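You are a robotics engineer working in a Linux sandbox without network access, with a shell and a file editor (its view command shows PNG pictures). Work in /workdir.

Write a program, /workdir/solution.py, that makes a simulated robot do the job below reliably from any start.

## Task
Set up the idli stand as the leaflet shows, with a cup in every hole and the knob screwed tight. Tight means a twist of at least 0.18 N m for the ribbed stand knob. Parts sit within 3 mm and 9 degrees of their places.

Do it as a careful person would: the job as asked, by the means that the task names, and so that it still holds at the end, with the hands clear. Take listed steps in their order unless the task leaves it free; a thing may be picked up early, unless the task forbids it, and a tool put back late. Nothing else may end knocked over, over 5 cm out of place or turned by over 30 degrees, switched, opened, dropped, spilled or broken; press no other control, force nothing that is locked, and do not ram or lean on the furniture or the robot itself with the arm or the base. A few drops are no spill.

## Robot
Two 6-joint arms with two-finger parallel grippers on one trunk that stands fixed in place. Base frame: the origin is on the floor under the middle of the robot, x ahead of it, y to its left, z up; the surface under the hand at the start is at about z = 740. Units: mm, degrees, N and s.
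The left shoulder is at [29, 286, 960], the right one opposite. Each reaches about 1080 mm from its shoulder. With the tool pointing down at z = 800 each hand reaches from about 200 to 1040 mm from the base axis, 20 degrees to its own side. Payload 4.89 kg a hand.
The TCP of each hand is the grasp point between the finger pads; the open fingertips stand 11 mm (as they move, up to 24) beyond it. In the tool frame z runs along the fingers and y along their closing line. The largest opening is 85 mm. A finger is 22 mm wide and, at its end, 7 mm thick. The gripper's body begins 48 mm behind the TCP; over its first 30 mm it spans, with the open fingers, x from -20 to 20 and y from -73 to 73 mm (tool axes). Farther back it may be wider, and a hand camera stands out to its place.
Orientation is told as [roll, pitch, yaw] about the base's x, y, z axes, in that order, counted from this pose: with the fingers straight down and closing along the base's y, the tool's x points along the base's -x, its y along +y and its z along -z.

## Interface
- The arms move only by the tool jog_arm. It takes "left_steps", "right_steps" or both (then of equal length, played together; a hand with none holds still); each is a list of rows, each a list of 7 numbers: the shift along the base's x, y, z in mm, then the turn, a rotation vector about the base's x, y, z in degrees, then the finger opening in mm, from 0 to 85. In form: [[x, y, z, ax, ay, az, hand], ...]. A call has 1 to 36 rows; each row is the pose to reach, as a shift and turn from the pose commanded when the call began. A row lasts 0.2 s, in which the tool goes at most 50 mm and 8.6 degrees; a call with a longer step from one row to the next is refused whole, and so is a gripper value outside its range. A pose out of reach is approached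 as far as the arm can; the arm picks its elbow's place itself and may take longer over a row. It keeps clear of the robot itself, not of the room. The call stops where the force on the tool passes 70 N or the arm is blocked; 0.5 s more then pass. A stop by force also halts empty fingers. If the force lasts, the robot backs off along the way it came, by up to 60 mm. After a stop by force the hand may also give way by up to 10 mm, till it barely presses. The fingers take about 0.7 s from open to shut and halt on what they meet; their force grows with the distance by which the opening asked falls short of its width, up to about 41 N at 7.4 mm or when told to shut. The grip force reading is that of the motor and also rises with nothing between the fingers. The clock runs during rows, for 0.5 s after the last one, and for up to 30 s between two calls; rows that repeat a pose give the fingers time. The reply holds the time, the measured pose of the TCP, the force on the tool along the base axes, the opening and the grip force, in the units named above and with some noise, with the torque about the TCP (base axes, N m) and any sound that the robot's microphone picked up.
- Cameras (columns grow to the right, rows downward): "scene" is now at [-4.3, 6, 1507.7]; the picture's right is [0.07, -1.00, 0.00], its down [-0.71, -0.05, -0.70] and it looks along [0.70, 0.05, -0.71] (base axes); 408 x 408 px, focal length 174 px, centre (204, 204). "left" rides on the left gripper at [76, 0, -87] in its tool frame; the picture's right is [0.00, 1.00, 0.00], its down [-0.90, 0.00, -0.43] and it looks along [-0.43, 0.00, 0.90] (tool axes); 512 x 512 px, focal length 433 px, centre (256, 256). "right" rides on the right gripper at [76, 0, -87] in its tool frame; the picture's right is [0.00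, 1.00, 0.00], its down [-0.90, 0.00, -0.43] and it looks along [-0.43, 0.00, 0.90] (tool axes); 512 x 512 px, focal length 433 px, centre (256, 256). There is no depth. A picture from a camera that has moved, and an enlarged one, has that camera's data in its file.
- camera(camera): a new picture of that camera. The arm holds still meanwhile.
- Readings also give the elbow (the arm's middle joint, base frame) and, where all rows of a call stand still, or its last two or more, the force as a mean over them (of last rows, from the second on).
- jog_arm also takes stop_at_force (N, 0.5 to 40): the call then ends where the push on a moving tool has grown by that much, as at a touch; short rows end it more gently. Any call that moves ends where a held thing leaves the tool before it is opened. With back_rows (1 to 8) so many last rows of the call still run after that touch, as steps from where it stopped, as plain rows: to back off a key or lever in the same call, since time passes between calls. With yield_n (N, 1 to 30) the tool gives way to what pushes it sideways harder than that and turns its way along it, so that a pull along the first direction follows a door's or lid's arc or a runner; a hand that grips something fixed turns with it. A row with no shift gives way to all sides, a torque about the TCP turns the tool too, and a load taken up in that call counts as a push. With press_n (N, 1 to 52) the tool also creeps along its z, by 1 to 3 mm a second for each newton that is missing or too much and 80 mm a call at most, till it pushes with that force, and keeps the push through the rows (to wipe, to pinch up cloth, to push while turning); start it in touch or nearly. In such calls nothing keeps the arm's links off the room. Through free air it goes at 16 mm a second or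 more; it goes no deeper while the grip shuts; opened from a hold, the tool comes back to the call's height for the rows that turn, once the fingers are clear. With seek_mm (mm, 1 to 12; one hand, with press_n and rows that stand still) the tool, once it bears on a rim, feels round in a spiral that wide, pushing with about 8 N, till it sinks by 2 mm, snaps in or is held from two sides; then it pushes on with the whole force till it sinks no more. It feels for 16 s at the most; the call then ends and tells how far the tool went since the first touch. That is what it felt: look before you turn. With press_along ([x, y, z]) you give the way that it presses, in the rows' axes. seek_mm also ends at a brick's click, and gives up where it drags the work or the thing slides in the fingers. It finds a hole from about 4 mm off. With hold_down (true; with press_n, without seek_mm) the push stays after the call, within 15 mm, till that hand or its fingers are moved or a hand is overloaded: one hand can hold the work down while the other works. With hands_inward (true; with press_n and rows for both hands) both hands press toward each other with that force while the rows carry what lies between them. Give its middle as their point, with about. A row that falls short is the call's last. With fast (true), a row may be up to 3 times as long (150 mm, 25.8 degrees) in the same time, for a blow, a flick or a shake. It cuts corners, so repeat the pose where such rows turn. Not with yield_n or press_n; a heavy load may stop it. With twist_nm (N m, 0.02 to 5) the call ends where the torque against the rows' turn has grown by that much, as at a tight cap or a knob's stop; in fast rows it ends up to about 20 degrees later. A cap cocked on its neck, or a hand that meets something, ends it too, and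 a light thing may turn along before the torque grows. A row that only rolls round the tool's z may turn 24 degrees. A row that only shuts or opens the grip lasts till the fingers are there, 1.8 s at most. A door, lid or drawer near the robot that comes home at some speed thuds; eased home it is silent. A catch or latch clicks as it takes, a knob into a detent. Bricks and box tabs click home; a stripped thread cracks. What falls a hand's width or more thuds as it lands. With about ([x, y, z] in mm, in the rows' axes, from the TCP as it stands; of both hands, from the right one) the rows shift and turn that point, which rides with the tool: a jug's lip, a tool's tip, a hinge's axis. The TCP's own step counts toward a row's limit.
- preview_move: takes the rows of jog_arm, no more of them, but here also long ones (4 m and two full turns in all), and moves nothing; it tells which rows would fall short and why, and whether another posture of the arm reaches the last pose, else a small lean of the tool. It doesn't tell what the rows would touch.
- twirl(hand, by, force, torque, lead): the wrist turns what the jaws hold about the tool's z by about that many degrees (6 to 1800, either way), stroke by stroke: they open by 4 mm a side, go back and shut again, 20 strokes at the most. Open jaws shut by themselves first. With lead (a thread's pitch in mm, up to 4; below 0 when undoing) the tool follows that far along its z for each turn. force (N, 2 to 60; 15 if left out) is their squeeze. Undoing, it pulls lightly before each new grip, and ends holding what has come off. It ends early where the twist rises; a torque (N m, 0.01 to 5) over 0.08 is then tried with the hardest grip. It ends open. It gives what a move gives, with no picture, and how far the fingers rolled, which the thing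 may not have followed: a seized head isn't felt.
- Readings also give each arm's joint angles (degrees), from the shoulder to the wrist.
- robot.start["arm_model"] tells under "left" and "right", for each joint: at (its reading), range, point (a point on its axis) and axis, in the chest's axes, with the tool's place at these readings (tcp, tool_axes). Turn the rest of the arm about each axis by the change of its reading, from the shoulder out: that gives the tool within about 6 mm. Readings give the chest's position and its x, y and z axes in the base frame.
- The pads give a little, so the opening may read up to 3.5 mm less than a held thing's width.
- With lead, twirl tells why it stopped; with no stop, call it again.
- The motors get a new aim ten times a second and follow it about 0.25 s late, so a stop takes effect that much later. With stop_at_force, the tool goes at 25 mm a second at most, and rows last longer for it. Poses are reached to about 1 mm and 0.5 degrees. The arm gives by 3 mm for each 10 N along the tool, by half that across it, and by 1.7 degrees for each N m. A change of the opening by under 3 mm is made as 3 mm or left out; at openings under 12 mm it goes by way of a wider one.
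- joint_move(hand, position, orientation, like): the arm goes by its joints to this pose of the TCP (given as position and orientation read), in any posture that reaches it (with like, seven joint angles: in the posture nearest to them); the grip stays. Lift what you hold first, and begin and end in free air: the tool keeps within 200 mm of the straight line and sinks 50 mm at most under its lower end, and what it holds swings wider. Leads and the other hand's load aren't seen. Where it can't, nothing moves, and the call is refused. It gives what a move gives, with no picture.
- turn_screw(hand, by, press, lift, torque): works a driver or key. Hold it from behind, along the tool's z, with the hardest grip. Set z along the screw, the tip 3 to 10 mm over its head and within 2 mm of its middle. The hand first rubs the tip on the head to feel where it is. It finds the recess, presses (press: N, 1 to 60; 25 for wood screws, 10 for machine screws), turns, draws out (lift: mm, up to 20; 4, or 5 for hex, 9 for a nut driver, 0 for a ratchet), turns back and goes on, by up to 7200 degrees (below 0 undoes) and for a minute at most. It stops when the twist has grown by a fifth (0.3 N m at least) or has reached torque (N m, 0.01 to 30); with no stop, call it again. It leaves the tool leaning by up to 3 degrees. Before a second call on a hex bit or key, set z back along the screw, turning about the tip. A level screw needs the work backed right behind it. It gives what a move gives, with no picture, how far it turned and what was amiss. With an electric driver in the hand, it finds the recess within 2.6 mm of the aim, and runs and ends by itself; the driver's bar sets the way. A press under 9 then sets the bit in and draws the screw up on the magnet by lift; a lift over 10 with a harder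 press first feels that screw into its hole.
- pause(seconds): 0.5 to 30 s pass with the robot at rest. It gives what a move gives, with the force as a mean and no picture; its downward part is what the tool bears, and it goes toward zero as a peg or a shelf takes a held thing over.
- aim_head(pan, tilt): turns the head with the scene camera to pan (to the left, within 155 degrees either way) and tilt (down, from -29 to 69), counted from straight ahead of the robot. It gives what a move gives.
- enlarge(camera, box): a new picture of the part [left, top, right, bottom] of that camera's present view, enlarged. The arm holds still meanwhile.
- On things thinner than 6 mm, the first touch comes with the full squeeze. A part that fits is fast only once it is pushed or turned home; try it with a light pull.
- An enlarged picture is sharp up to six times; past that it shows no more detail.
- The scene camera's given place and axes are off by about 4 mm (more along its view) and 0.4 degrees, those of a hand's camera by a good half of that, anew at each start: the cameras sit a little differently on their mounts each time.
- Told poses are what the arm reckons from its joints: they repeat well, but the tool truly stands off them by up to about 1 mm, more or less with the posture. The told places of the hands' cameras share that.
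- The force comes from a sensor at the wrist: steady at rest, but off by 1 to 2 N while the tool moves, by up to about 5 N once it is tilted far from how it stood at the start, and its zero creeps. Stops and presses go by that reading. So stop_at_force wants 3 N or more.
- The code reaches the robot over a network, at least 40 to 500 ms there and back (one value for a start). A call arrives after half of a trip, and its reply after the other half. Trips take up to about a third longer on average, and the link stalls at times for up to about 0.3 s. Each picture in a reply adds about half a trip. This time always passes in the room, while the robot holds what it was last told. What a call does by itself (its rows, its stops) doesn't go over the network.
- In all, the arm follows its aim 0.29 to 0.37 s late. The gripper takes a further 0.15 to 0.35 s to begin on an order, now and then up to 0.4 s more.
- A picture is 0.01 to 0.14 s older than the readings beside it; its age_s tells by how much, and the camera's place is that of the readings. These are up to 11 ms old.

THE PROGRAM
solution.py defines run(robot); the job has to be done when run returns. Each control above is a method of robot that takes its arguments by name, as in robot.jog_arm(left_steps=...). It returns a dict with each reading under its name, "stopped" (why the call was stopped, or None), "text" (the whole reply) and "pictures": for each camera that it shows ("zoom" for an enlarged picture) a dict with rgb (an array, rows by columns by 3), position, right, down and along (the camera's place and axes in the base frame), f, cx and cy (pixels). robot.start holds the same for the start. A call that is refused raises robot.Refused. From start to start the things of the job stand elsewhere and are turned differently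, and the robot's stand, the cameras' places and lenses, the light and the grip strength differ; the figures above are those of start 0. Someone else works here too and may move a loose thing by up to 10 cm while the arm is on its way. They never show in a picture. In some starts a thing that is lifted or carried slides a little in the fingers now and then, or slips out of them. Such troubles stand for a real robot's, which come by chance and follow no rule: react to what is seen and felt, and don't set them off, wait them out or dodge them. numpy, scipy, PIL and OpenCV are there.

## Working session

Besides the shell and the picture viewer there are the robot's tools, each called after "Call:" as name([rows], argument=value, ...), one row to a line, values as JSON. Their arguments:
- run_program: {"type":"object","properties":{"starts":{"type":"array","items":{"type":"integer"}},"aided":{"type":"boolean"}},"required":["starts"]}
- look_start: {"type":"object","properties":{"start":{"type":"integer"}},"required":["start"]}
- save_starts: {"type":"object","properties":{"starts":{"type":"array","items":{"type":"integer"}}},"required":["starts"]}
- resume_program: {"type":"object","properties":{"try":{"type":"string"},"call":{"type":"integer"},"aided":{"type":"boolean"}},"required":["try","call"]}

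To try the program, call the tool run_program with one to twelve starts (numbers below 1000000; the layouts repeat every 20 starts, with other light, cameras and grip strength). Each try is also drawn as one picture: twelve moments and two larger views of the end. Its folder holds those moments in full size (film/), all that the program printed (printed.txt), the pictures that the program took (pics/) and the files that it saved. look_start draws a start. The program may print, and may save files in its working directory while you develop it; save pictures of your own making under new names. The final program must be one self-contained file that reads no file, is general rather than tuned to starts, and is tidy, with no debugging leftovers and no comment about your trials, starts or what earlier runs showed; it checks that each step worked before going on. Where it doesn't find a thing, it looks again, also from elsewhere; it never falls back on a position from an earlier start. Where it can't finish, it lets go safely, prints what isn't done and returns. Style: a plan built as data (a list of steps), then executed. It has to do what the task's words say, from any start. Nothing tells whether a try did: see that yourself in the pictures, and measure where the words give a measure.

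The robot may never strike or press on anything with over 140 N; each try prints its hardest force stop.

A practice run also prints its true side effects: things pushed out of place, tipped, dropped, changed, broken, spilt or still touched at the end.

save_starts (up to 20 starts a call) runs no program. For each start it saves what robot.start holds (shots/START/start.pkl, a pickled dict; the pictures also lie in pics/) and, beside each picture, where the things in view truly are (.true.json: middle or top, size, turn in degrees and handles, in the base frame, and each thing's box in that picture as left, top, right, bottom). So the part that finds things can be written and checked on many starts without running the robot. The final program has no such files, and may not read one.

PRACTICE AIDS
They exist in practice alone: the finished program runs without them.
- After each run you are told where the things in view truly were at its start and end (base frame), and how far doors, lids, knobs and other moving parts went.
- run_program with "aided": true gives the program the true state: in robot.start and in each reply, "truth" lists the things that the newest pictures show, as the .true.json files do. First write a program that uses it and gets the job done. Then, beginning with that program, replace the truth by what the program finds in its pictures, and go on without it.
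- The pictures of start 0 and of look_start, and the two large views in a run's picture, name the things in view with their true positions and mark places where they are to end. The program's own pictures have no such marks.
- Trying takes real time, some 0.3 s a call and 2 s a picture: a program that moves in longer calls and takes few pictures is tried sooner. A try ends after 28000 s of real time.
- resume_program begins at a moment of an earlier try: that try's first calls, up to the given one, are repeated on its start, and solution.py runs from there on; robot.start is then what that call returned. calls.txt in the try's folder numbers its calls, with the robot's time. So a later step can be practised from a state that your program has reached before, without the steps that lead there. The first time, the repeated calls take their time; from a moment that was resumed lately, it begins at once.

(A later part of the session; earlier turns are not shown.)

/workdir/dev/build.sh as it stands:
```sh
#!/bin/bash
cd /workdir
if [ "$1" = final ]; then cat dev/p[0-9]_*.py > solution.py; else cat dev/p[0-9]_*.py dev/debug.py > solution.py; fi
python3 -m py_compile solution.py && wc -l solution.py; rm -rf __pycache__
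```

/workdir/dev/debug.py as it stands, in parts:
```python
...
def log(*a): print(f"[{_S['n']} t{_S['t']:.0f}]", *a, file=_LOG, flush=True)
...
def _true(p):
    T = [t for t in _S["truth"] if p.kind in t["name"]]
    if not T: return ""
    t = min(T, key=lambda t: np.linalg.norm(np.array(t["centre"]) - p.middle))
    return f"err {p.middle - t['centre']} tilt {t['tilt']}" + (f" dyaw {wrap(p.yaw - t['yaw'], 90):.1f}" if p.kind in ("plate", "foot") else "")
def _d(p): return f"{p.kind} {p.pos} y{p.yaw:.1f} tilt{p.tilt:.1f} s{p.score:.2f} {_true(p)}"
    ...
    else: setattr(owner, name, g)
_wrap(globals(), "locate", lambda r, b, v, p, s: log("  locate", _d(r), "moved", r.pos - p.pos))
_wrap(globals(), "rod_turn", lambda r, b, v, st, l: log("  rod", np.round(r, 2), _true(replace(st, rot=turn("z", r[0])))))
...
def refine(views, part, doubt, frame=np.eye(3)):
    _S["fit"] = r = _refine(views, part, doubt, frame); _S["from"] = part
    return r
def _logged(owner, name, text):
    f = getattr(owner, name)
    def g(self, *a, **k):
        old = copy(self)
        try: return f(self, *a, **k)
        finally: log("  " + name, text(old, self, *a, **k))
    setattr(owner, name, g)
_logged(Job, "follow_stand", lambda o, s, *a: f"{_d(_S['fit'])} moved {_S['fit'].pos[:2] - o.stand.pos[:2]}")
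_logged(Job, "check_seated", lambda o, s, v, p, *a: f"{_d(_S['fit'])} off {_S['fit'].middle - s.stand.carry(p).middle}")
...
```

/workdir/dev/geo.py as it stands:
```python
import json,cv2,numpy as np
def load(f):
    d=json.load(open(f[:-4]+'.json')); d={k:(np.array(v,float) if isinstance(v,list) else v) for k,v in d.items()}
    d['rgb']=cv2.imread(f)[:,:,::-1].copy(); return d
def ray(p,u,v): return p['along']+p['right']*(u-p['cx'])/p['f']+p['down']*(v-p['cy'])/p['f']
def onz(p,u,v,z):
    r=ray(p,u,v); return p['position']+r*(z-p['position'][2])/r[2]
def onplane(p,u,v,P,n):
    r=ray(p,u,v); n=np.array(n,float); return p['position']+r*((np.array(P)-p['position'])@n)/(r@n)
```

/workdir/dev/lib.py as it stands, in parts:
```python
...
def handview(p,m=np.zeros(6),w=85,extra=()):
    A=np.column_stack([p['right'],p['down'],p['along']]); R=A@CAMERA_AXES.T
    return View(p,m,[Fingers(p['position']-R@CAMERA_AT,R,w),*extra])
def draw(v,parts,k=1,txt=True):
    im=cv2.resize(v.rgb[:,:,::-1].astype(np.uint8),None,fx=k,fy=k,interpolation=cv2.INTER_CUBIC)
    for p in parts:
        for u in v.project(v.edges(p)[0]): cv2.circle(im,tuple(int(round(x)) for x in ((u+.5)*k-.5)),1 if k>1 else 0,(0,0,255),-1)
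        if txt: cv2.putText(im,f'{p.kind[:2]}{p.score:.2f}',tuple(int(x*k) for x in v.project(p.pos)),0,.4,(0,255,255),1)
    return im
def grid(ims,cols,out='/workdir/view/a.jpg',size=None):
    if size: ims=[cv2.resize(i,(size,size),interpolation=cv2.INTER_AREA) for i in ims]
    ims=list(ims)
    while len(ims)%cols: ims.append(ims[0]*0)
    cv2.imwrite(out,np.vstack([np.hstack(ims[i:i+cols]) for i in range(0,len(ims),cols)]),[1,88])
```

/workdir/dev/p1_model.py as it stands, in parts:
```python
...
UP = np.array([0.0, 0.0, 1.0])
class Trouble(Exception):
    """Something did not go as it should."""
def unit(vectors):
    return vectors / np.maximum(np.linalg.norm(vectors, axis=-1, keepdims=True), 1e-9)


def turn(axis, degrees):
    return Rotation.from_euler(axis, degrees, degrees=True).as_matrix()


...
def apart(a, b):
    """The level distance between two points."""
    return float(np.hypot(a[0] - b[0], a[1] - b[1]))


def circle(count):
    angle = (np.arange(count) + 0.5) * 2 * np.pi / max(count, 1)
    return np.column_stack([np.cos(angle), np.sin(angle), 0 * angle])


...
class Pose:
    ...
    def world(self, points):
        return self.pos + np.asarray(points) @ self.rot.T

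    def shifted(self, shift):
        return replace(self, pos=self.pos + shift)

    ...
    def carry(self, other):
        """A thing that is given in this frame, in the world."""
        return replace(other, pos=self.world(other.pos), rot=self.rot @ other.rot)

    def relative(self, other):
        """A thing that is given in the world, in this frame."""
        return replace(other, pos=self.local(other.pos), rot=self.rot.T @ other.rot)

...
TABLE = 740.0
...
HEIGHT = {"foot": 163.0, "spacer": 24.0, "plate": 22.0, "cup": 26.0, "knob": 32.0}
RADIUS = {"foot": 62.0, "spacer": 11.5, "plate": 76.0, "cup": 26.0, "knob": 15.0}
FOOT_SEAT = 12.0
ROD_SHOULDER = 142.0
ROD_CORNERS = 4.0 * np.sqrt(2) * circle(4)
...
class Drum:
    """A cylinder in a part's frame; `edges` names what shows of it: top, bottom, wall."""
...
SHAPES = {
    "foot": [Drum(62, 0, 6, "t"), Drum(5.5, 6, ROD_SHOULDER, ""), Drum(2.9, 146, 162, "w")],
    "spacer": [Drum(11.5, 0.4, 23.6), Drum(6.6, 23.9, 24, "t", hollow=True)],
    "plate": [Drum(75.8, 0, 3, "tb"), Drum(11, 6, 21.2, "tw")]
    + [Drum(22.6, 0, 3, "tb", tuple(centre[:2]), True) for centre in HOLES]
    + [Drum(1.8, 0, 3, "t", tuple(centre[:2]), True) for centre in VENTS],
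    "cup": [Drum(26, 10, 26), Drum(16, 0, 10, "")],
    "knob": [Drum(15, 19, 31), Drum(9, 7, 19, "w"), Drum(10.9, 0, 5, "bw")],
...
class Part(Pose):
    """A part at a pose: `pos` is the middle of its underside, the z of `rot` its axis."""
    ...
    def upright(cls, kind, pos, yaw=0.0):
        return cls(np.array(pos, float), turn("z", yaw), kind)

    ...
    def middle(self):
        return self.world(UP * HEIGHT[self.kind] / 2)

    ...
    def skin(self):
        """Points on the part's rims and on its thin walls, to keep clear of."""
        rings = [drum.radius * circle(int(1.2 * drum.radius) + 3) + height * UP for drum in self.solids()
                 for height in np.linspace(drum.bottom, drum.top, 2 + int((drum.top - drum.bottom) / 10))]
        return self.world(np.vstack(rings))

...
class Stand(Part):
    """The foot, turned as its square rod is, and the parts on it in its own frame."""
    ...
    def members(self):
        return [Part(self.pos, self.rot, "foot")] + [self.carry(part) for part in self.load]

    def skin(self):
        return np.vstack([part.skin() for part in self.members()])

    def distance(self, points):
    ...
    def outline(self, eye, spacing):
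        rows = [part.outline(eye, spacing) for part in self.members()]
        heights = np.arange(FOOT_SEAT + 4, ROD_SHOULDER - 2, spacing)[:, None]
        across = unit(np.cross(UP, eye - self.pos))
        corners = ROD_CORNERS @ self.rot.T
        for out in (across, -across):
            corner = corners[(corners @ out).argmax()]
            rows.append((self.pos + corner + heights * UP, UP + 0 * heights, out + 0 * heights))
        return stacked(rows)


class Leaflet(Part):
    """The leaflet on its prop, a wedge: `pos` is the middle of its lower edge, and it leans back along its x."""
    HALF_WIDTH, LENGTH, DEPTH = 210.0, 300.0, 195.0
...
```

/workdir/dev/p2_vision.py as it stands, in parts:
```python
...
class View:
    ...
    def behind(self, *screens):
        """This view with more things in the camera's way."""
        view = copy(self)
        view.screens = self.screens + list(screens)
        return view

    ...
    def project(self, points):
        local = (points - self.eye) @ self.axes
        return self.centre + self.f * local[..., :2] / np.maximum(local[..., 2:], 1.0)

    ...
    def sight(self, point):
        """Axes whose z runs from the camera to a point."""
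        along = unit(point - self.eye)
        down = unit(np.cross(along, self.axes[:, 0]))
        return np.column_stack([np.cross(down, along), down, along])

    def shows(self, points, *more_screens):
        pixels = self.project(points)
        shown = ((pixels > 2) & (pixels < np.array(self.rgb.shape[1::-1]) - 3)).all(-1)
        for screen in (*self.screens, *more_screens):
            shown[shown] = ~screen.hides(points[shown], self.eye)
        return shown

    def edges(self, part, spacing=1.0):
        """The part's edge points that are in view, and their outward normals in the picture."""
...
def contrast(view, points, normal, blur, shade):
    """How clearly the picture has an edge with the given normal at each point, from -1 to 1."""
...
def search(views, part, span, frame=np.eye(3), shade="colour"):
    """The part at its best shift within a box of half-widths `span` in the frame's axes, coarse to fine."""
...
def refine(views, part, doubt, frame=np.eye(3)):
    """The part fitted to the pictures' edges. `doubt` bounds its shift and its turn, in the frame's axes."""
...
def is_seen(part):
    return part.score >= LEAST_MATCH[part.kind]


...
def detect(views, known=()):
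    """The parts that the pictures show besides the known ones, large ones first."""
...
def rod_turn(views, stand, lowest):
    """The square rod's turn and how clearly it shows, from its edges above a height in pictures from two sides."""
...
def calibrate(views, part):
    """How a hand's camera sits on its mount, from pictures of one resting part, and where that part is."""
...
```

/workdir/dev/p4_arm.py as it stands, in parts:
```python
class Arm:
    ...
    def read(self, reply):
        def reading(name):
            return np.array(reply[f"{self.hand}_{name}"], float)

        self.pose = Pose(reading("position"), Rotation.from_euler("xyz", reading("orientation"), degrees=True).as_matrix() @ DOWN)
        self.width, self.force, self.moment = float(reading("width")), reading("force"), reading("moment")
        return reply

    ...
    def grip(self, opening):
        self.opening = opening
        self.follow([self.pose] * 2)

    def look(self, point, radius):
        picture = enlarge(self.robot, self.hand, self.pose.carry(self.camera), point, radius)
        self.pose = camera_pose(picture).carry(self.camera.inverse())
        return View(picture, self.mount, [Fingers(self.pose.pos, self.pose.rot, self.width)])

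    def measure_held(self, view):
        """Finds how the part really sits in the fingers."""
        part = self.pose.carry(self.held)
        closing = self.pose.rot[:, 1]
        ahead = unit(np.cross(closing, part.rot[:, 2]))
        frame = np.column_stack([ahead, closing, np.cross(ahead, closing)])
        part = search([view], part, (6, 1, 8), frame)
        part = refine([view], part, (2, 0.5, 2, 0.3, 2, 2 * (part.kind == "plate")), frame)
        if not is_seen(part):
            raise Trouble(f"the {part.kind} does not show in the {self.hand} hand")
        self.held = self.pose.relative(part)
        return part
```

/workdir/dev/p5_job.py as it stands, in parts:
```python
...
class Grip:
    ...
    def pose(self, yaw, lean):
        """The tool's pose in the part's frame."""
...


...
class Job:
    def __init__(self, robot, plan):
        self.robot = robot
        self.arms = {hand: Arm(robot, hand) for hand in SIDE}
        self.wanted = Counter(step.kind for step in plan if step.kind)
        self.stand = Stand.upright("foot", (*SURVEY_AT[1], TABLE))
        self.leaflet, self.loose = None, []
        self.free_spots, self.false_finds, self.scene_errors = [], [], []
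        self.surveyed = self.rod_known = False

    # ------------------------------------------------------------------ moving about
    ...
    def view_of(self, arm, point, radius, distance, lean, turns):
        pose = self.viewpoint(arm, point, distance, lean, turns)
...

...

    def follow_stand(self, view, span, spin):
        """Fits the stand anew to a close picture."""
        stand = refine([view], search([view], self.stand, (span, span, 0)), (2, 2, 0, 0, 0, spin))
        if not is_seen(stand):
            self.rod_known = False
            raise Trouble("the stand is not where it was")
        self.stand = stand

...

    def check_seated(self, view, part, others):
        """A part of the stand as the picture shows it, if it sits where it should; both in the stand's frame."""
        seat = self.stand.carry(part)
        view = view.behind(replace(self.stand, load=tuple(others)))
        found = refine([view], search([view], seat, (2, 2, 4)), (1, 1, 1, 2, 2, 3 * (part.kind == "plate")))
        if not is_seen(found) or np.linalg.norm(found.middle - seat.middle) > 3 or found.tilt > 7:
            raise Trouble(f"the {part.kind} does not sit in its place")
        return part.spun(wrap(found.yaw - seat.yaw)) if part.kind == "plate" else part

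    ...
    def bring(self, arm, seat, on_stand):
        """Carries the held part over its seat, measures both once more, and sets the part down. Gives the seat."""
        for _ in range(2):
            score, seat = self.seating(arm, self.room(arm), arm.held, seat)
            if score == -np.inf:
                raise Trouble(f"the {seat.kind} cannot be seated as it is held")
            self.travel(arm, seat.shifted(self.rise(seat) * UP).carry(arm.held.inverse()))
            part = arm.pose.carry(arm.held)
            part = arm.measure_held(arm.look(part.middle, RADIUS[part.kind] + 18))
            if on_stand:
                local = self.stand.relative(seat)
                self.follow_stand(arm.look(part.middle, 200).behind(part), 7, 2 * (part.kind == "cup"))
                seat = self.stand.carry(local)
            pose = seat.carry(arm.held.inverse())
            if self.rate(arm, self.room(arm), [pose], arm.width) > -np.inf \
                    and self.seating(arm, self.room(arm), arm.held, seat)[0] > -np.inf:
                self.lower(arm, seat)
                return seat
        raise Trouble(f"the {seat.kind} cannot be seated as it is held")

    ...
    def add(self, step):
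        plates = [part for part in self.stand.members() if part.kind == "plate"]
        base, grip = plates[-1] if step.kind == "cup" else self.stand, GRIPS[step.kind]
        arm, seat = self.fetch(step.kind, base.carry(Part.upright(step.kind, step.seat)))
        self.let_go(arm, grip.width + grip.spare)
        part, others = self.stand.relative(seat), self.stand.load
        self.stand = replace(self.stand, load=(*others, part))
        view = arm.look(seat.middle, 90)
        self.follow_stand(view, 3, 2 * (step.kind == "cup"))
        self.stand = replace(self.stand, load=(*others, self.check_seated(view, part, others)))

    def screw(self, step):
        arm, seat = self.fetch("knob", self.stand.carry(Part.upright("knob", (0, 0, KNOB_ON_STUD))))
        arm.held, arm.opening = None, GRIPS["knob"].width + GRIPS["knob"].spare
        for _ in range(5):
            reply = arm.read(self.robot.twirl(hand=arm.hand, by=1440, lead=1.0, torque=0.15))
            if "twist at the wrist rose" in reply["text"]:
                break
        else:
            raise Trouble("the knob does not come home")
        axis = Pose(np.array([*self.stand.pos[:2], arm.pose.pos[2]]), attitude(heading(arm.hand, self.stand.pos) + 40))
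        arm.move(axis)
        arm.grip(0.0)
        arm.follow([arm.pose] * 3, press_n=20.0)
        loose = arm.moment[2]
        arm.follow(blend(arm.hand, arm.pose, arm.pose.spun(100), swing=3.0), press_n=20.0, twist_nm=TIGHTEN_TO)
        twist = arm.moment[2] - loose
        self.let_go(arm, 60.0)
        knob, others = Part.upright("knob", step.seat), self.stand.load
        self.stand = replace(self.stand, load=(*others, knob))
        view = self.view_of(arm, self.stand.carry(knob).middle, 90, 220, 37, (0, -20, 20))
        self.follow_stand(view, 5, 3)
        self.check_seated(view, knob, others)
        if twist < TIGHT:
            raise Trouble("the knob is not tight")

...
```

View /workdir/view/b.jpg

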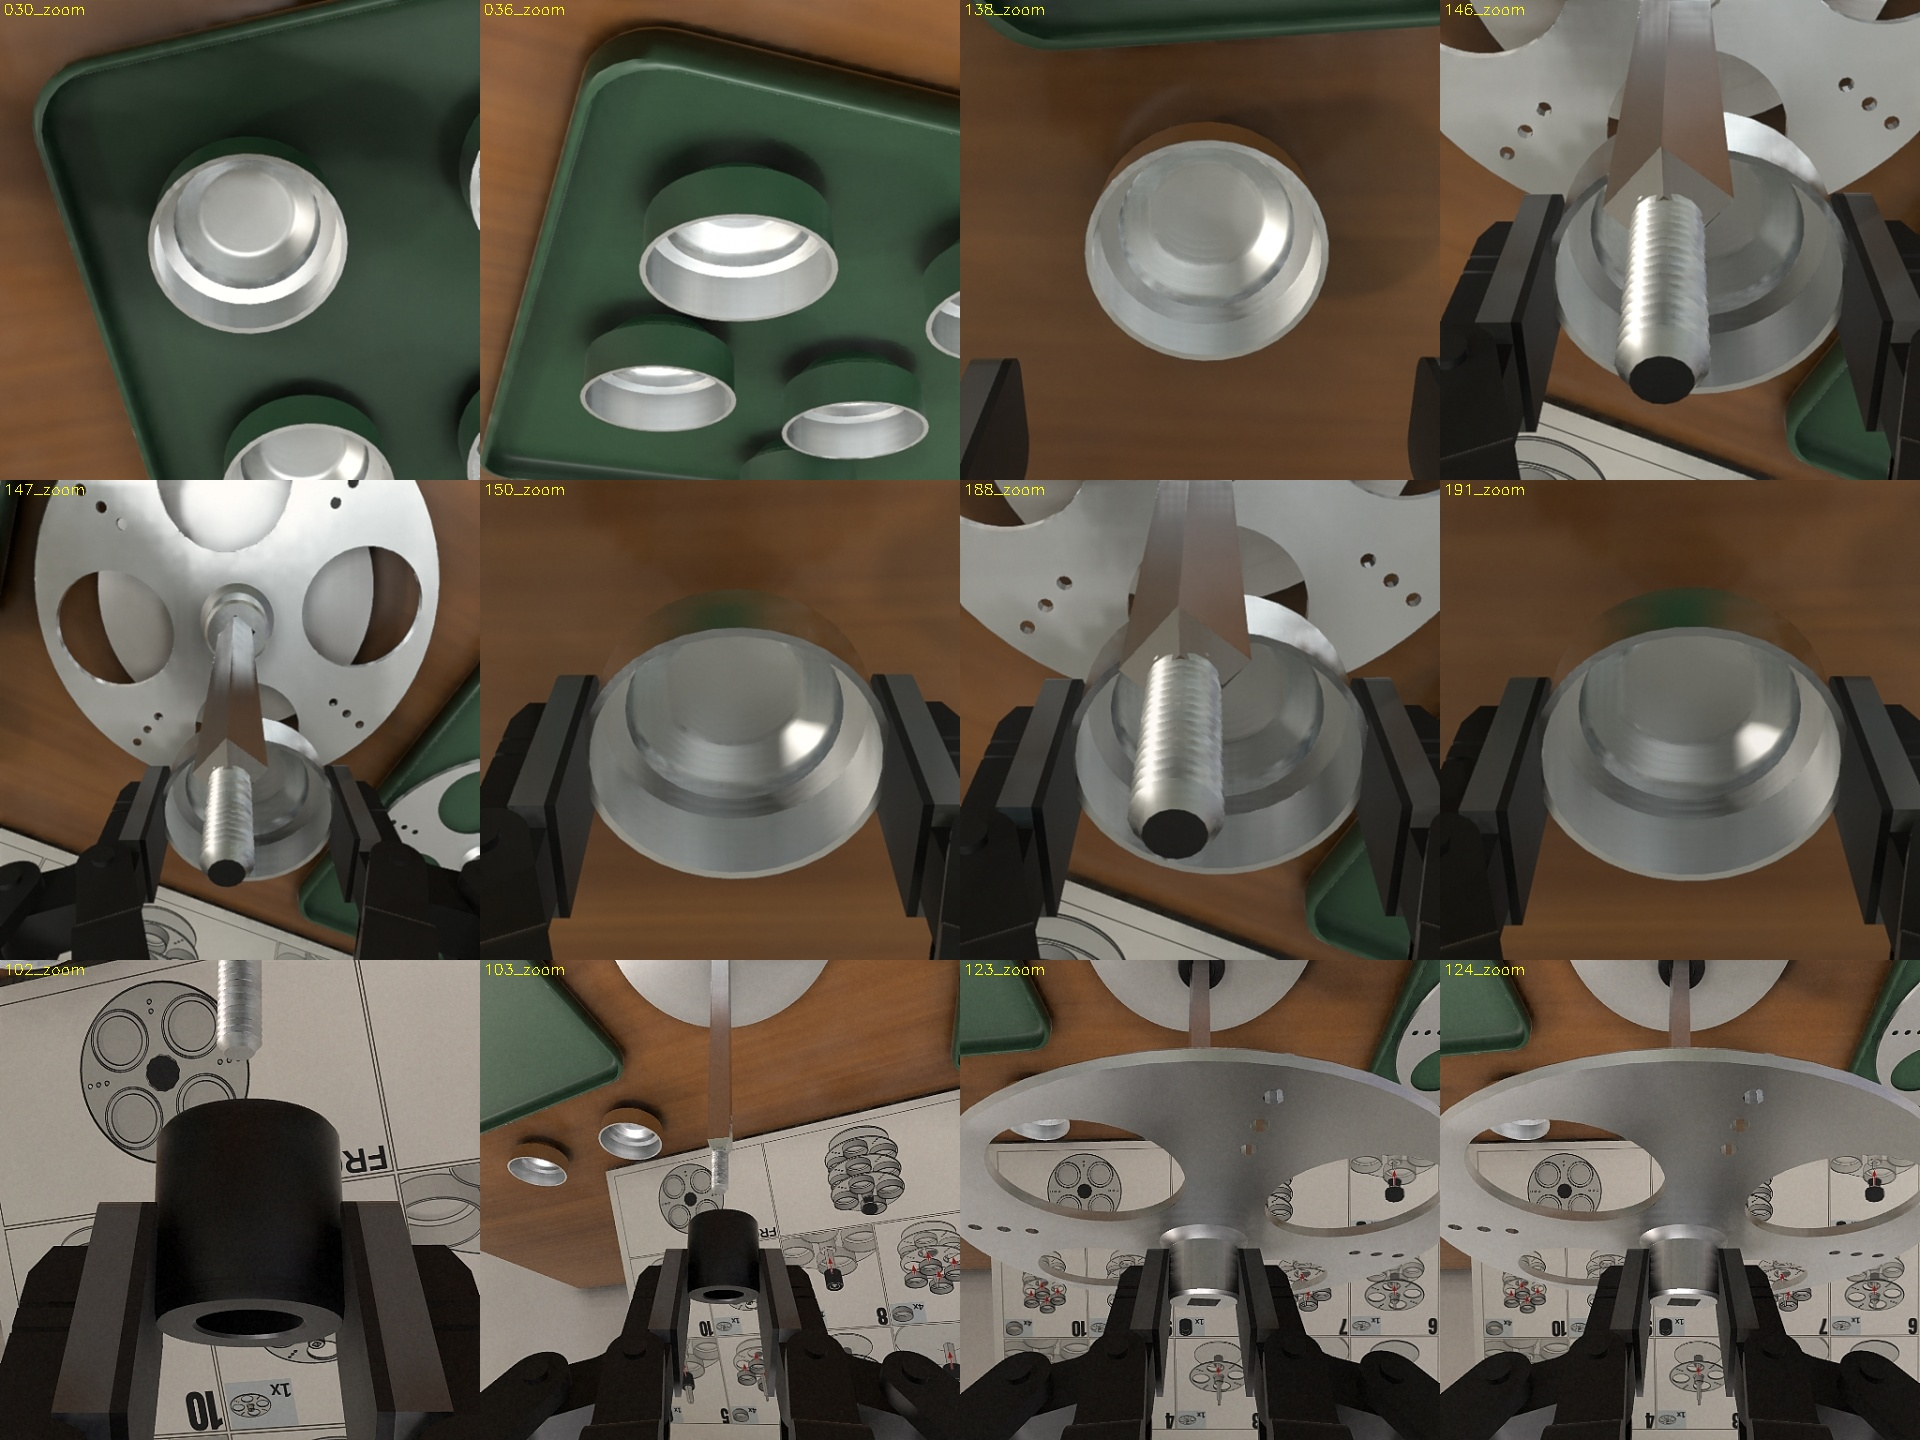

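```bash
cd /workdir; cat > /tmp/a.py <<'E'
import sys; sys.path.insert(0,'dev')
from lib import *
P='runs/011_start0/pics/'
m=np.array([-2.3,-.6,-2.8,*np.radians([.03,-.1,0])])
SHAPES['cup']=[Drum(26,10,26,'t')]
rs=np.arange(10,28,.1); zs=np.arange(-1,28,.25); maps=[]; ims=[]
for n,pos,w in [('027',[594,-367,744],85),('030',[594,-367,744],85),('033',[594,-367,744],85),('036',[594,-367,744],85),('138',[864,-354,740],64),('150',[864,-354,780],52)]:
    v=handview(load(P+n+'_zoom.png'),m,w); c=Part.upright('cup',pos)
    c=refine([v],search([v],c,(4,4,4),shade='pale'),(2,2,2,0,0,0)); print(n,c.pos,c.score); ims.append(draw(v,[c]))
    M=np.zeros((len(zs),len(rs))); o=circle(90)
    for i,z in enumerate(zs):
        for j,r in enumerate(rs):
            p=c.pos+r*o+z*UP; way=v.eye-p; t=(26-z)/way[:,2]; e=np.hypot(*(p+t[:,None]*way-c.pos)[:,:2].T)
            ok=(e<24) if r<25.5 and z<25 else ((o*way).sum(1)>0)|(z>=25)
            if ok.sum()<12: continue
            p=p[ok]; px=v.project(p); nrm=unit(v.project(p+.1*np.cross(UP,o[ok]))-px)[:,::-1]*[1,-1]
            M[i,j]=contrast(v,p,nrm,.3,'colour').mean()
    maps.append(M)
M=np.mean(maps,0); pk=(M==ndimage.maximum_filter(M,(9,7)))&(M>.08)
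for i,j in zip(*np.where(pk)): print(f'r{rs[j]:.1f} z{zs[i]:.2f} {M[i,j]:.2f}',[round(q[i,j],2) for q in maps])
ims.append(cv2.applyColorMap(cv2.resize((np.clip(M[::-1]*500,0,255)).astype(np.uint8),(512,512)),2))
grid(ims,4,size=400)
E
python3 /tmp/a.py | sed 's/np.float64//g'
```

```text
027 [ 594.42 -366.86  744.11] 0.8044147491455078
030 [ 594.39 -367.25  744.27] 0.794944703578949
033 [ 594.61 -367.41  744.53] 0.8111050128936768
036 [ 593.79 -367.11  744.1 ] 0.7987849712371826
138 [ 864.66 -353.96  738.64] 0.7650068402290344
150 [ 865.19 -353.92  778.01] 0.6451722383499146
r26.1 z1.75 0.09 [(0.12), (0.05), (0.07), (0.27), (0.06), (-0.0)]
r13.9 z2.00 0.26 [(0.25), (0.24), (0.28), (0.44), (0.2), (0.12)]
r12.9 z2.75 0.23 [(0.19), (0.24), (0.32), (0.44), (0.1), (0.1)]
r13.3 z4.25 0.21 [(0.25), (0.33), (0.51), (-0.0), (0.14), (0.04)]
r23.5 z4.50 0.23 [(0.28), (0.28), (0.28), (0.37), (0.09), (0.08)]
r22.6 z6.00 0.23 [(0.3), (0.31), (0.32), (0.24), (0.11), (0.12)]
r19.4 z7.25 0.28 [(0.18), (0.26), (0.32), (0.44), (0.27), (0.22)]
r25.5 z7.50 0.16 [(0.11), (0.11), (0.19), (0.37), (0.09), (0.06)]
r23.8 z8.50 0.09 [(0.01), (0.02), (0.02), (0.43), (0.02), (0.02)]
r20.3 z11.00 0.51 [(0.55), (0.58), (0.63), (0.64), (0.33), (0.32)]
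r25.6 z11.25 0.39 [(0.29), (0.45), (0.53), (0.53), (0.47), (0.04)]
r24.4 z12.25 0.47 [(0.56), (0.56), (0.65), (0.61), (0.33), (0.12)]
r16.8 z13.50 0.15 [(0.08), (0.11), (0.2), (0.34), (0.1), (0.06)]
r20.6 z15.00 0.12 [(0.07), (0.07), (0.1), (0.34), (0.08), (0.07)]
r17.8 z16.50 0.19 [(0.19), (0.27), (0.27), (0.22), (0.12), (0.06)]
r21.6 z17.75 0.16 [(0.27), (0.26), (0.27), (0.01), (0.1), (0.03)]
r20.8 z19.25 0.12 [(0.21), (0.2), (0.23), (0.0), (0.08), (0.02)]
r19.9 z20.75 0.12 [(0.2), (0.22), (0.24), (-0.0), (0.08), (0.01)]
r14.8 z21.50 0.09 [(0.15), (0.13), (0.17), (0.01), (0.05), (0.05)]
r24.5 z26.00 0.38 [(0.51), (0.33), (0.48), (0.36), (0.32), (0.29)]
r26.0 z26.00 0.72 [(0.78), (0.76), (0.79), (0.77), (0.73), (0.48)]
```

View /workdir/view/a.jpg

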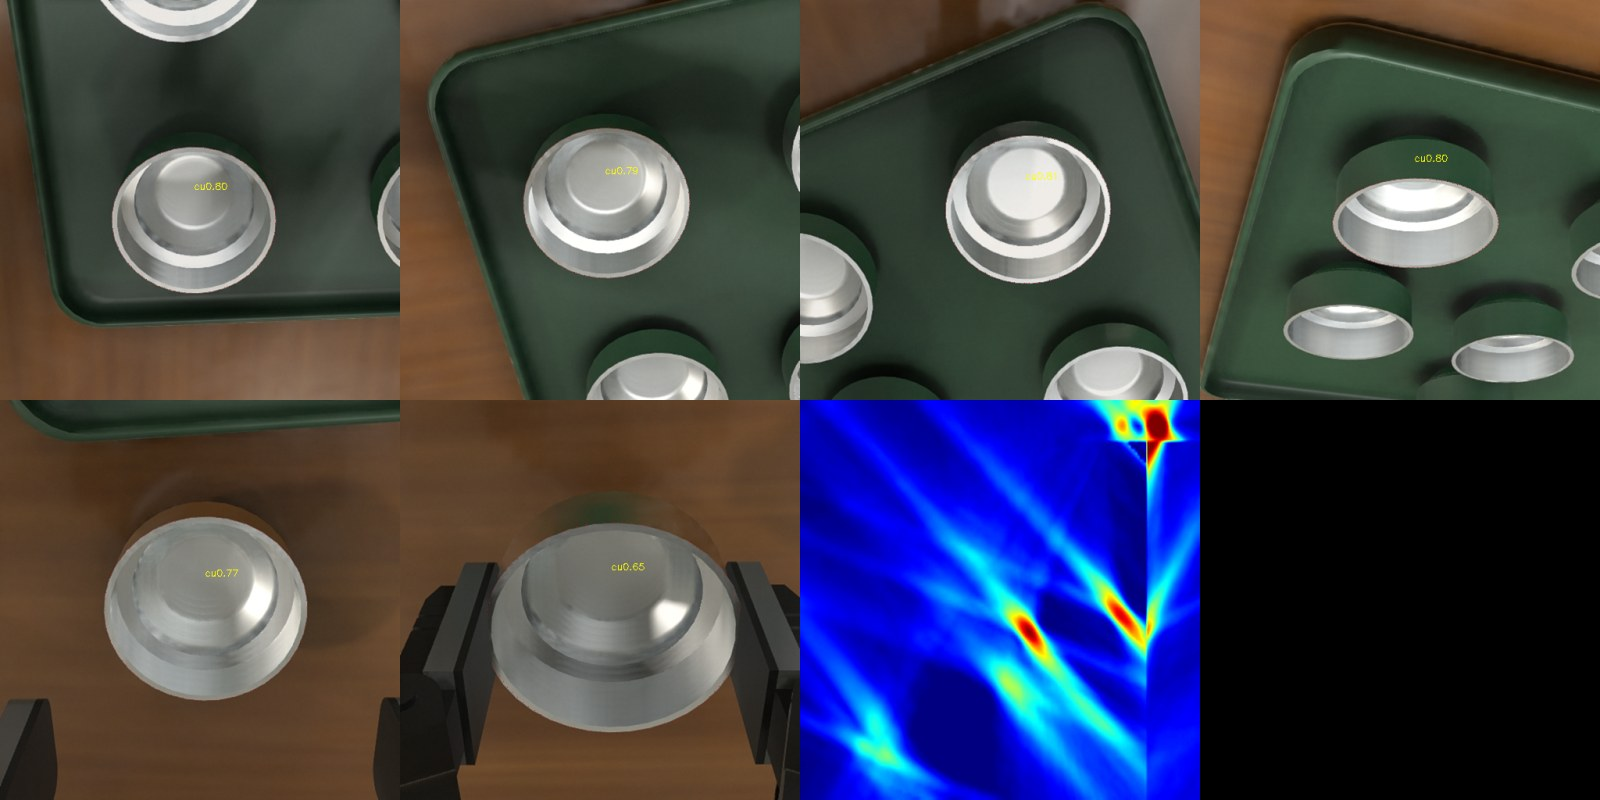

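```bash
cd /workdir; python3 - <<'E'
s=open('dev/p1_model.py').read()
s=s.replace('''    "cup": [Drum(26, 10, 26), Drum(16, 0, 10, "")],''','''    "cup": [Drum(26, 11.7, 26, "t"), Drum(24.6, 11.7, 26, "tb", hollow=True), Drum(20.2, 11.1, 11.2, "t", hollow=True),
            Drum(26, 10, 11, ""), Drum(16, 0, 10, "")],''')
open('dev/p1_model.py','w').write(s)
E
cat > /tmp/a.py <<'E'
import sys; sys.path.insert(0,'dev')
from lib import *
P='runs/011_start0/pics/'
mr=np.array([-2.3,-.6,-2.8,*np.radians([.03,-.1,0])]); ml=np.array([-1.5,-2.4,.3,*np.radians([.13,0,.04])])
print(calibrate([handview(load(P+n+'_zoom.png')) for n in ('027','030','033','036')],Part.upright('cup',(600,-367,744))))
st=Stand.upright('foot',(735.3,50.6,740),-12); st=replace(st,load=(Part.upright('spacer',(0,0,12)),Part.upright('plate',(0,0,36))))
ims=[]
v=handview(load(P+'147_zoom.png'),mr,52); c=Part.upright('cup',(775,77,809))
s2=refine([v.behind(c)],search([v.behind(c)],st,(7,7,3)),(2,2,1,0,0,2)); print(s2.pos,s2.yaw,s2.score)
c=refine([v.behind(s2)],search([v.behind(s2)],c,(4,4,6)),(2,2,2,0,0,0)); print(c.pos,c.score)
ims.append(draw(v.behind(c),[s2],2)); 
# shoulder height
f=Stand.upright('foot',(735.5,50.6,740),-12)
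V=[handview(load(P+n+'_zoom.png'),ml) for n in('083','087','090')]
f=refine(V,f,(2,2,2,0,0,0)); print(f.pos)
for v in V[1:]+[handview(load(P+'103_zoom.png'),ml,22)]:
    C=ROD_CORNERS@f.rot.T; r=[]
    for z in np.arange(139,145,.25):
        pts=[];tan=[]
        for a,b in zip(C,np.roll(C,1,0)):
            if (a+b)@(v.eye-f.pos)>0: pts+=list(f.pos+np.linspace(a,b,14)[2:-2]+z*UP); tan+=[unit(b-a)]*10
        p=np.array(pts); n=unit(v.project(p+.1*np.array(tan))-v.project(p))[:,::-1]*[1,-1]
        r.append((contrast(v,p,n,.3,'colour').mean(),z))
    print(max(r))
ims.append(draw(V[1],[f],2))
grid(ims,2,size=900)
E
python3 /tmp/a.py | sed 's/np.float..//g'
```

```text
(array([-2.37, -0.27, -2.77,  0.  , -0.  ,  0.  ]), Part(pos=array([ 594.54, -367.01,  744.  ]), rot=array([[1., 0., 0.],
       [0., 1., 0.],
       [0., 0., 1.]]), kind='cup', score=0.0))
[736.91  52.98 734.04] -12.098041149766114 0.4765825569629669
[774.65  76.78 808.05] 0.4336387813091278
[736.22  50.39 739.25]
((-0.05934623), (144.0))
((-0.0023197918), (139.0))
((0.431449), (143.0))
```

View /workdir/view/a.jpg

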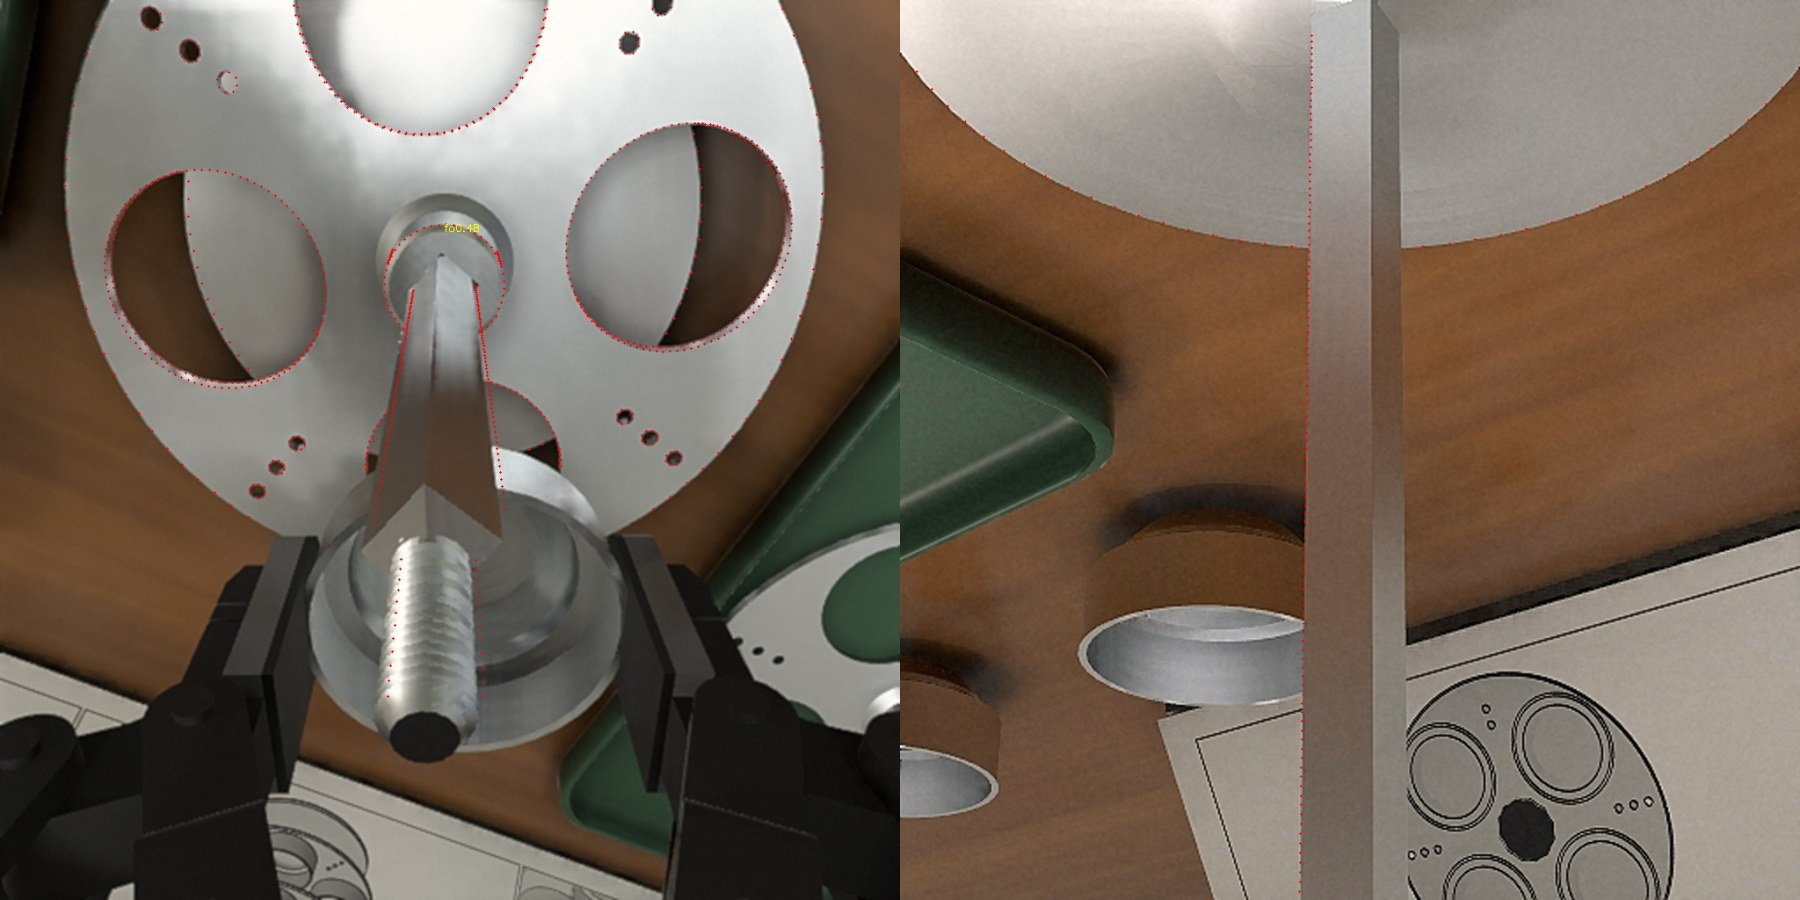

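```bash
cd /workdir; cat > /tmp/a.py <<'E'
import sys; sys.path.insert(0,'dev')
from lib import *
P='runs/011_start0/pics/'
mr=np.array([-2.3,-.4,-2.8,*np.radians([.03,-.1,0])])
for n in ('147','189'):
  p=load(P+n+'_zoom.png'); print({k:v for k,v in p.items() if k!='rgb'})
  v=handview(p,mr,52); c=Part.upright('cup',(775,77,809)); f=Part.upright('foot',(735,51,740))
  for z in (770,773,776,779):
    pl=Part.upright('plate',(735,51,z),-12); w=v.behind(c,f)
    pl=refine([w],search([w],pl,(6,6,0)),(2,2,1,0,0,2)); print(z,pl.pos,pl.yaw,pl.score)
  pl=refine([w],pl,(2,2,2,3,3,2)); print(pl.pos,pl.tilt,pl.score)
  w=v.behind(c,pl); f=refine([w],search([w],f,(4,4,6)),(2,2,2,0,0,0)); print(f.pos,f.score)
E
python3 /tmp/a.py | sed 's/np.float..//g'
```

```text
{'position': array([707.7,  41. , 927.6]), 'right': array([-0.47,  0.88,  0.  ]), 'down': array([0.8 , 0.42, 0.43]), 'along': array([ 0.38,  0.21, -0.9 ]), 'f': 432.6, 'cx': 256.0, 'cy': 256.0, 'age_s': 0.037}
770 [737.06  53.08 770.12] -12.098131045791662 0.5811474323272705
773 [737.05  53.07 770.21] -12.098557794526927 0.5831825137138367
776 [736.84  53.03 772.56] -12.131512631268917 0.39186710119247437
779 [736.39  48.13 778.83] -12.161047016725442 0.1318063735961914
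[736.16  48.44 778.64] 0.3649361574849266 0.1432759016752243
[737.21  52.57 734.8 ] 0.6612840294837952
{'position': array([709.6,  42.1, 928.1]), 'right': array([-0.47,  0.88, -0.  ]), 'down': array([0.79, 0.43, 0.43]), 'along': array([ 0.38,  0.2 , -0.9 ]), 'f': 432.6, 'cx': 256.0, 'cy': 256.0, 'age_s': 0.041}
770 [737.45  52.77 770.23] -12.103993960986815 0.5615439414978027
773 [737.43  52.76 770.32] -12.105072245003212 0.5629422664642334
776 [737.42  52.74 773.27] -12.088187808712185 0.3089863955974579
779 [732.58  53.89 778.34] -12.193467050921443 0.16986043751239777
[732.94  53.74 777.93] 1.3736577034527302 0.18362654745578766
[737.84  52.44 734.97] 0.5870463252067566
```

```bash
cd /workdir; cat > /tmp/a.py <<'E'
import sys; sys.path.insert(0,'dev')
from lib import *
P='runs/011_start0/pics/'
ml=np.array([-1.5,-2.4,.3,*np.radians([.13,0,.04])])
for k in (1,1.02):
  SHAPES['cup']=[Drum(26*k,26-14.3*k,26,'t'),Drum(24.55*k,26-14.3*k,26,'tb',hollow=True),Drum(20.25*k,26-14.9*k,26-14.8*k,'t',hollow=True)]
  for n,pos in (('103',(855,-82,740)),('103',(863,-192,740)),('083',(855,-82,740)),('083',(663,-105,744)),('111',(855,-82,740)),('133',(855,-82,740))):
    v=handview(load(P+n+'_zoom.png'),ml,22); c=Part.upright('cup',pos)
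    if v.shows(c.middle[None]).all():
        c=refine([v],search([v],c,(5,5,0),shade='pale'),(3,3,5,0,0,0)); print(k,n,c.pos-pos,round(c.score,2),round(np.linalg.norm(c.pos-v.eye)))
  for s in (2,5,8,11,15):
    F=sorted(glob.glob(f'runs/009_start{s}/pics/*.png')); log=pickle.load(open(f'runs/009_start{s}/log.pkl','rb'))
    V=[handview(load(f)) for f in F[14:17]]; C=sorted(detect(V[1:2]),key=lambda p:apart(p.pos,V[1].eye+[110,0,0]))[:1]
    o=[]
    for v in V:
        A=detect([v]); A=[refine([v],a,(3,3,5,0,0,0)) for a in A if a.kind=='cup' and a.pos[2]==744]
        o.append(np.median([a.pos[2]-744 for a in A]))
    print(k,s,np.round(o,1))
E
python3 /tmp/a.py | sed 's/np.float..//g'
```

```text
1 103 [-1.9   2.2   3.28] 0.56 370
1 103 [0.73 0.44 1.77] 0.51 441
1 111 [ 3.71 -2.33 -0.06] 0.19 353
1 133 [ 2.14 -0.21  0.38] 0.39 341
1 2 [3.8 4.  4.6]
1 5 [2.6 2.7 3.4]
1 8 [-0.6 -0.8 -0.8]
1 11 [-0.2  0.6  0.9]
1 15 [3.2 3.7 3.8]
1.02 103 [0.55 0.39 1.16] 0.56 373
1.02 103 [ 1.72 -0.53  1.05] 0.52 442
1.02 111 [ 4.01 -1.97 -0.03] 0.2 353
1.02 133 [ 2.59 -0.92  0.25] 0.41 341
1.02 2 [1.1 0.4 0.8]
1.02 5 [-0.4 -0.6 -0.2]
1.02 8 [-0.2  0.5 -0. ]
1.02 11 [ 0.5 -2.3 -1. ]
1.02 15 [0.6 1.  1.4]
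```

```bash
cd /workdir; python3 - <<'E'
s=open('dev/p1_model.py').read()
s=s.replace('''    "cup": [Drum(26, 11.7, 26, "t"), Drum(24.6, 11.7, 26, "tb", hollow=True), Drum(20.2, 11.1, 11.2, "t", hollow=True),
            Drum(26, 10, 11, ""), Drum(16, 0, 10, "")],''','''    "cup": [Drum(26.5, 11.4, 26, "t"), Drum(25, 11.4, 26, "tb", hollow=True), Drum(20.7, 10.7, 10.8, "t", hollow=True),
            Drum(26, 10, 10.6, ""), Drum(16, 0, 10, "")],''')
s=s.replace('Drum(5.5, 6, ROD_SHOULDER, "")','Drum(4, 6, ROD_SHOULDER, "")').replace("ROD_SHOULDER = 142.0","ROD_SHOULDER = 142.3")
s=s.replace('''        return np.vstack([part.skin() for part in self.members()])
''','''        corners = self.world(ROD_CORNERS[:, None] + np.linspace(FOOT_SEAT, ROD_SHOULDER, 14)[:, None] * UP)
        return np.vstack([*corners, *(part.skin() for part in self.members())])
''')
s=s.replace('''            rows.append((self.pos + corner + heights * UP, UP + 0 * heights, out + 0 * heights))
''','''            rows.append((self.pos + corner + heights * UP, UP + 0 * heights, out + 0 * heights))
        for first, second in zip(corners, np.roll(corners, 1, 0)):
            if unit(first + second) @ unit((eye - self.pos) * [1, 1, 0]) > 0.3:
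                edge = self.pos + ROD_SHOULDER * UP + np.linspace(first, second, 2 + int(12 / spacing))[1:-1]
                rows.append((edge, unit(second - first) + 0 * edge, UP + 0 * edge))
''')
open('dev/p1_model.py','w').write(s)
s=open('dev/p5_job.py').read()
a=s.index('    def follow_stand'); b=s.index('    def check_seated')
s=s[:a]+'''    def follow_stand(self, view, span, from_above):
        """Fits the stand anew to a close picture; its height and its turn only if that shows it from above."""
        stand = self.stand.shifted((self.level - self.stand.pos[2]) * UP)
        plate = any(part.kind == "plate" for part in stand.load)
        stand = search([view], stand, (span, span, 0))
        if from_above:
            stand = search([view], stand, (2, 2, 4), view.sight(stand.members()[-1].pos))
        stand = refine([view], stand, (2, 2, 2 * from_above, 0, 0, 3 * (from_above and plate)))
        if not is_seen(stand):
            self.rod_known = False
            raise Trouble("the stand is not where it was")
        self.stand = stand

    def inspect(self, step=None):
        """Measures the stand and the turn of its rod, and checks the cups of the top plate."""
        arm = self.arms["left"]
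        arm.grip(85.0)
        top = max([FOOT_SEAT] + [part.pos[2] + HEIGHT[part.kind] for part in self.stand.load if part.kind != "knob"])
        view = self.view_of(arm, self.stand.pos + top * UP, 100, 300, 15, (0, -20, 20, -40, 40))
        self.follow_stand(view, 14, True)
        for cup in self.stand.load[-4:]:
            if cup.kind == "cup" and self.stand.load[-1].kind == "cup":
                self.check_seated(view, cup, [part for part in self.stand.load if part is not cup])
        if top < ROD_SHOULDER - 20:
            point = self.stand.pos + (ROD_SHOULDER - 15) * UP
            views = [self.view_of(arm, point, 42, 210, 37, turns) for turns in ((-20, -30, -40), (15, 25, 35))]
            yaw, clarity = rod_turn(views, self.stand, top + 12)
            if clarity < 0.35:
                raise Trouble("the turn of the rod does not show")
            stand = replace(self.stand, rot=turn("z", yaw))
            stand = replace(stand, load=tuple(stand.relative(part) for part in self.stand.members()[1:]))
            self.stand = refine([view, *views], stand, (2, 2, 2, 0, 0, 0))
            self.level = self.stand.pos[2]
        self.rod_known = True

'''+s[b:]
s=s.replace("        self.surveyed = self.rod_known = False\n","        self.level, self.surveyed, self.rod_known = TABLE, False, False\n")
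s=s.replace('''            part = arm.pose.carry(arm.held)
            part = arm.measure_held(arm.look(part.middle, RADIUS[part.kind] + 18))
            if on_stand:
                local = self.stand.relative(seat)
                self.follow_stand(arm.look(part.middle, 200).behind(part), 7, 2 * (part.kind == "cup"))
                seat = self.stand.carry(local)
''','''            view = arm.look(seat.pos, 300)
            if on_stand:
                local = self.stand.relative(seat)
                self.follow_stand(view.behind(arm.pose.carry(arm.held)), 7, seat.kind in ("cup", "knob"))
                seat = self.stand.carry(local)
            arm.measure_held(view.behind(self.stand))
''')
s=s.replace('self.follow_stand(view, 3, 2 * (step.kind == "cup"))','self.follow_stand(view, 3, step.kind == "cup")').replace("self.follow_stand(view, 5, 3)","self.follow_stand(view, 5, True)")
open('dev/p5_job.py','w').write(s)
s=open('dev/p4_arm.py').read()
s=s.replace('''        self.held = self.pose.relative(part)
        return part
''','''        self.held = self.pose.relative(part)
''')
open('dev/p4_arm.py','w').write(s)
s=open('dev/debug.py').read()
s=s.replace('''_S["from"] = part
''','''_S["from"] = part; _S["view"] = views[0]
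''')
s=s.replace('''def _logged(owner''','''def _overlay(tag):
    v, p = _S["view"], _S["fit"]
    im = cv2.resize(v.rgb[:, :, ::-1].astype(np.uint8), None, fx=1.5, fy=1.5, interpolation=cv2.INTER_CUBIC)
    for u in v.project(v.edges(p)[0]): cv2.circle(im, tuple(int(round(x)) for x in ((u + .5) * 1.5 - .5)), 1, (0, 0, 255), -1)
    cv2.imwrite(f"o{_S['n']:03d}_{tag}.jpg", im, [1, 80])
    v = copy(v); v.rgb = v.rgb.astype(np.uint8); v.smooth = None; v.tones = {}
    import pickle
    def plain(o): return (type(o).__name__, {k: ([plain(x) for x in w] if k in ("screens", "load") else w) for k, w in vars(o).items()})
    pickle.dump((plain(v), plain(p)), open(f"o{_S['n']:03d}_{tag}.pkl", "wb"))
def _logged(owner''')
s=s.replace('''        finally: log("  " + name, text(old, self, *a, **k))''','''        finally:
            log("  " + name, text(old, self, *a, **k))
            if name != "lower": _overlay(name[:6])''')
s=s.replace('''lambda r, b, v, p, s: log("  locate", _d(r), "moved", r.pos - p.pos))''','''lambda r, b, v, p, s: (_S.update(fit=r), _overlay("loc_" + p.kind), log("  locate", _d(r), "moved", r.pos - p.pos)))''')
s=s.replace('''    return f"err {''','''    if np.linalg.norm(np.array(t["centre"]) - p.middle) > 30: return ""
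    return f"err {''')
open('dev/debug.py','w').write(s)
E
dev/build.sh
```

```text
1398 solution.py
```

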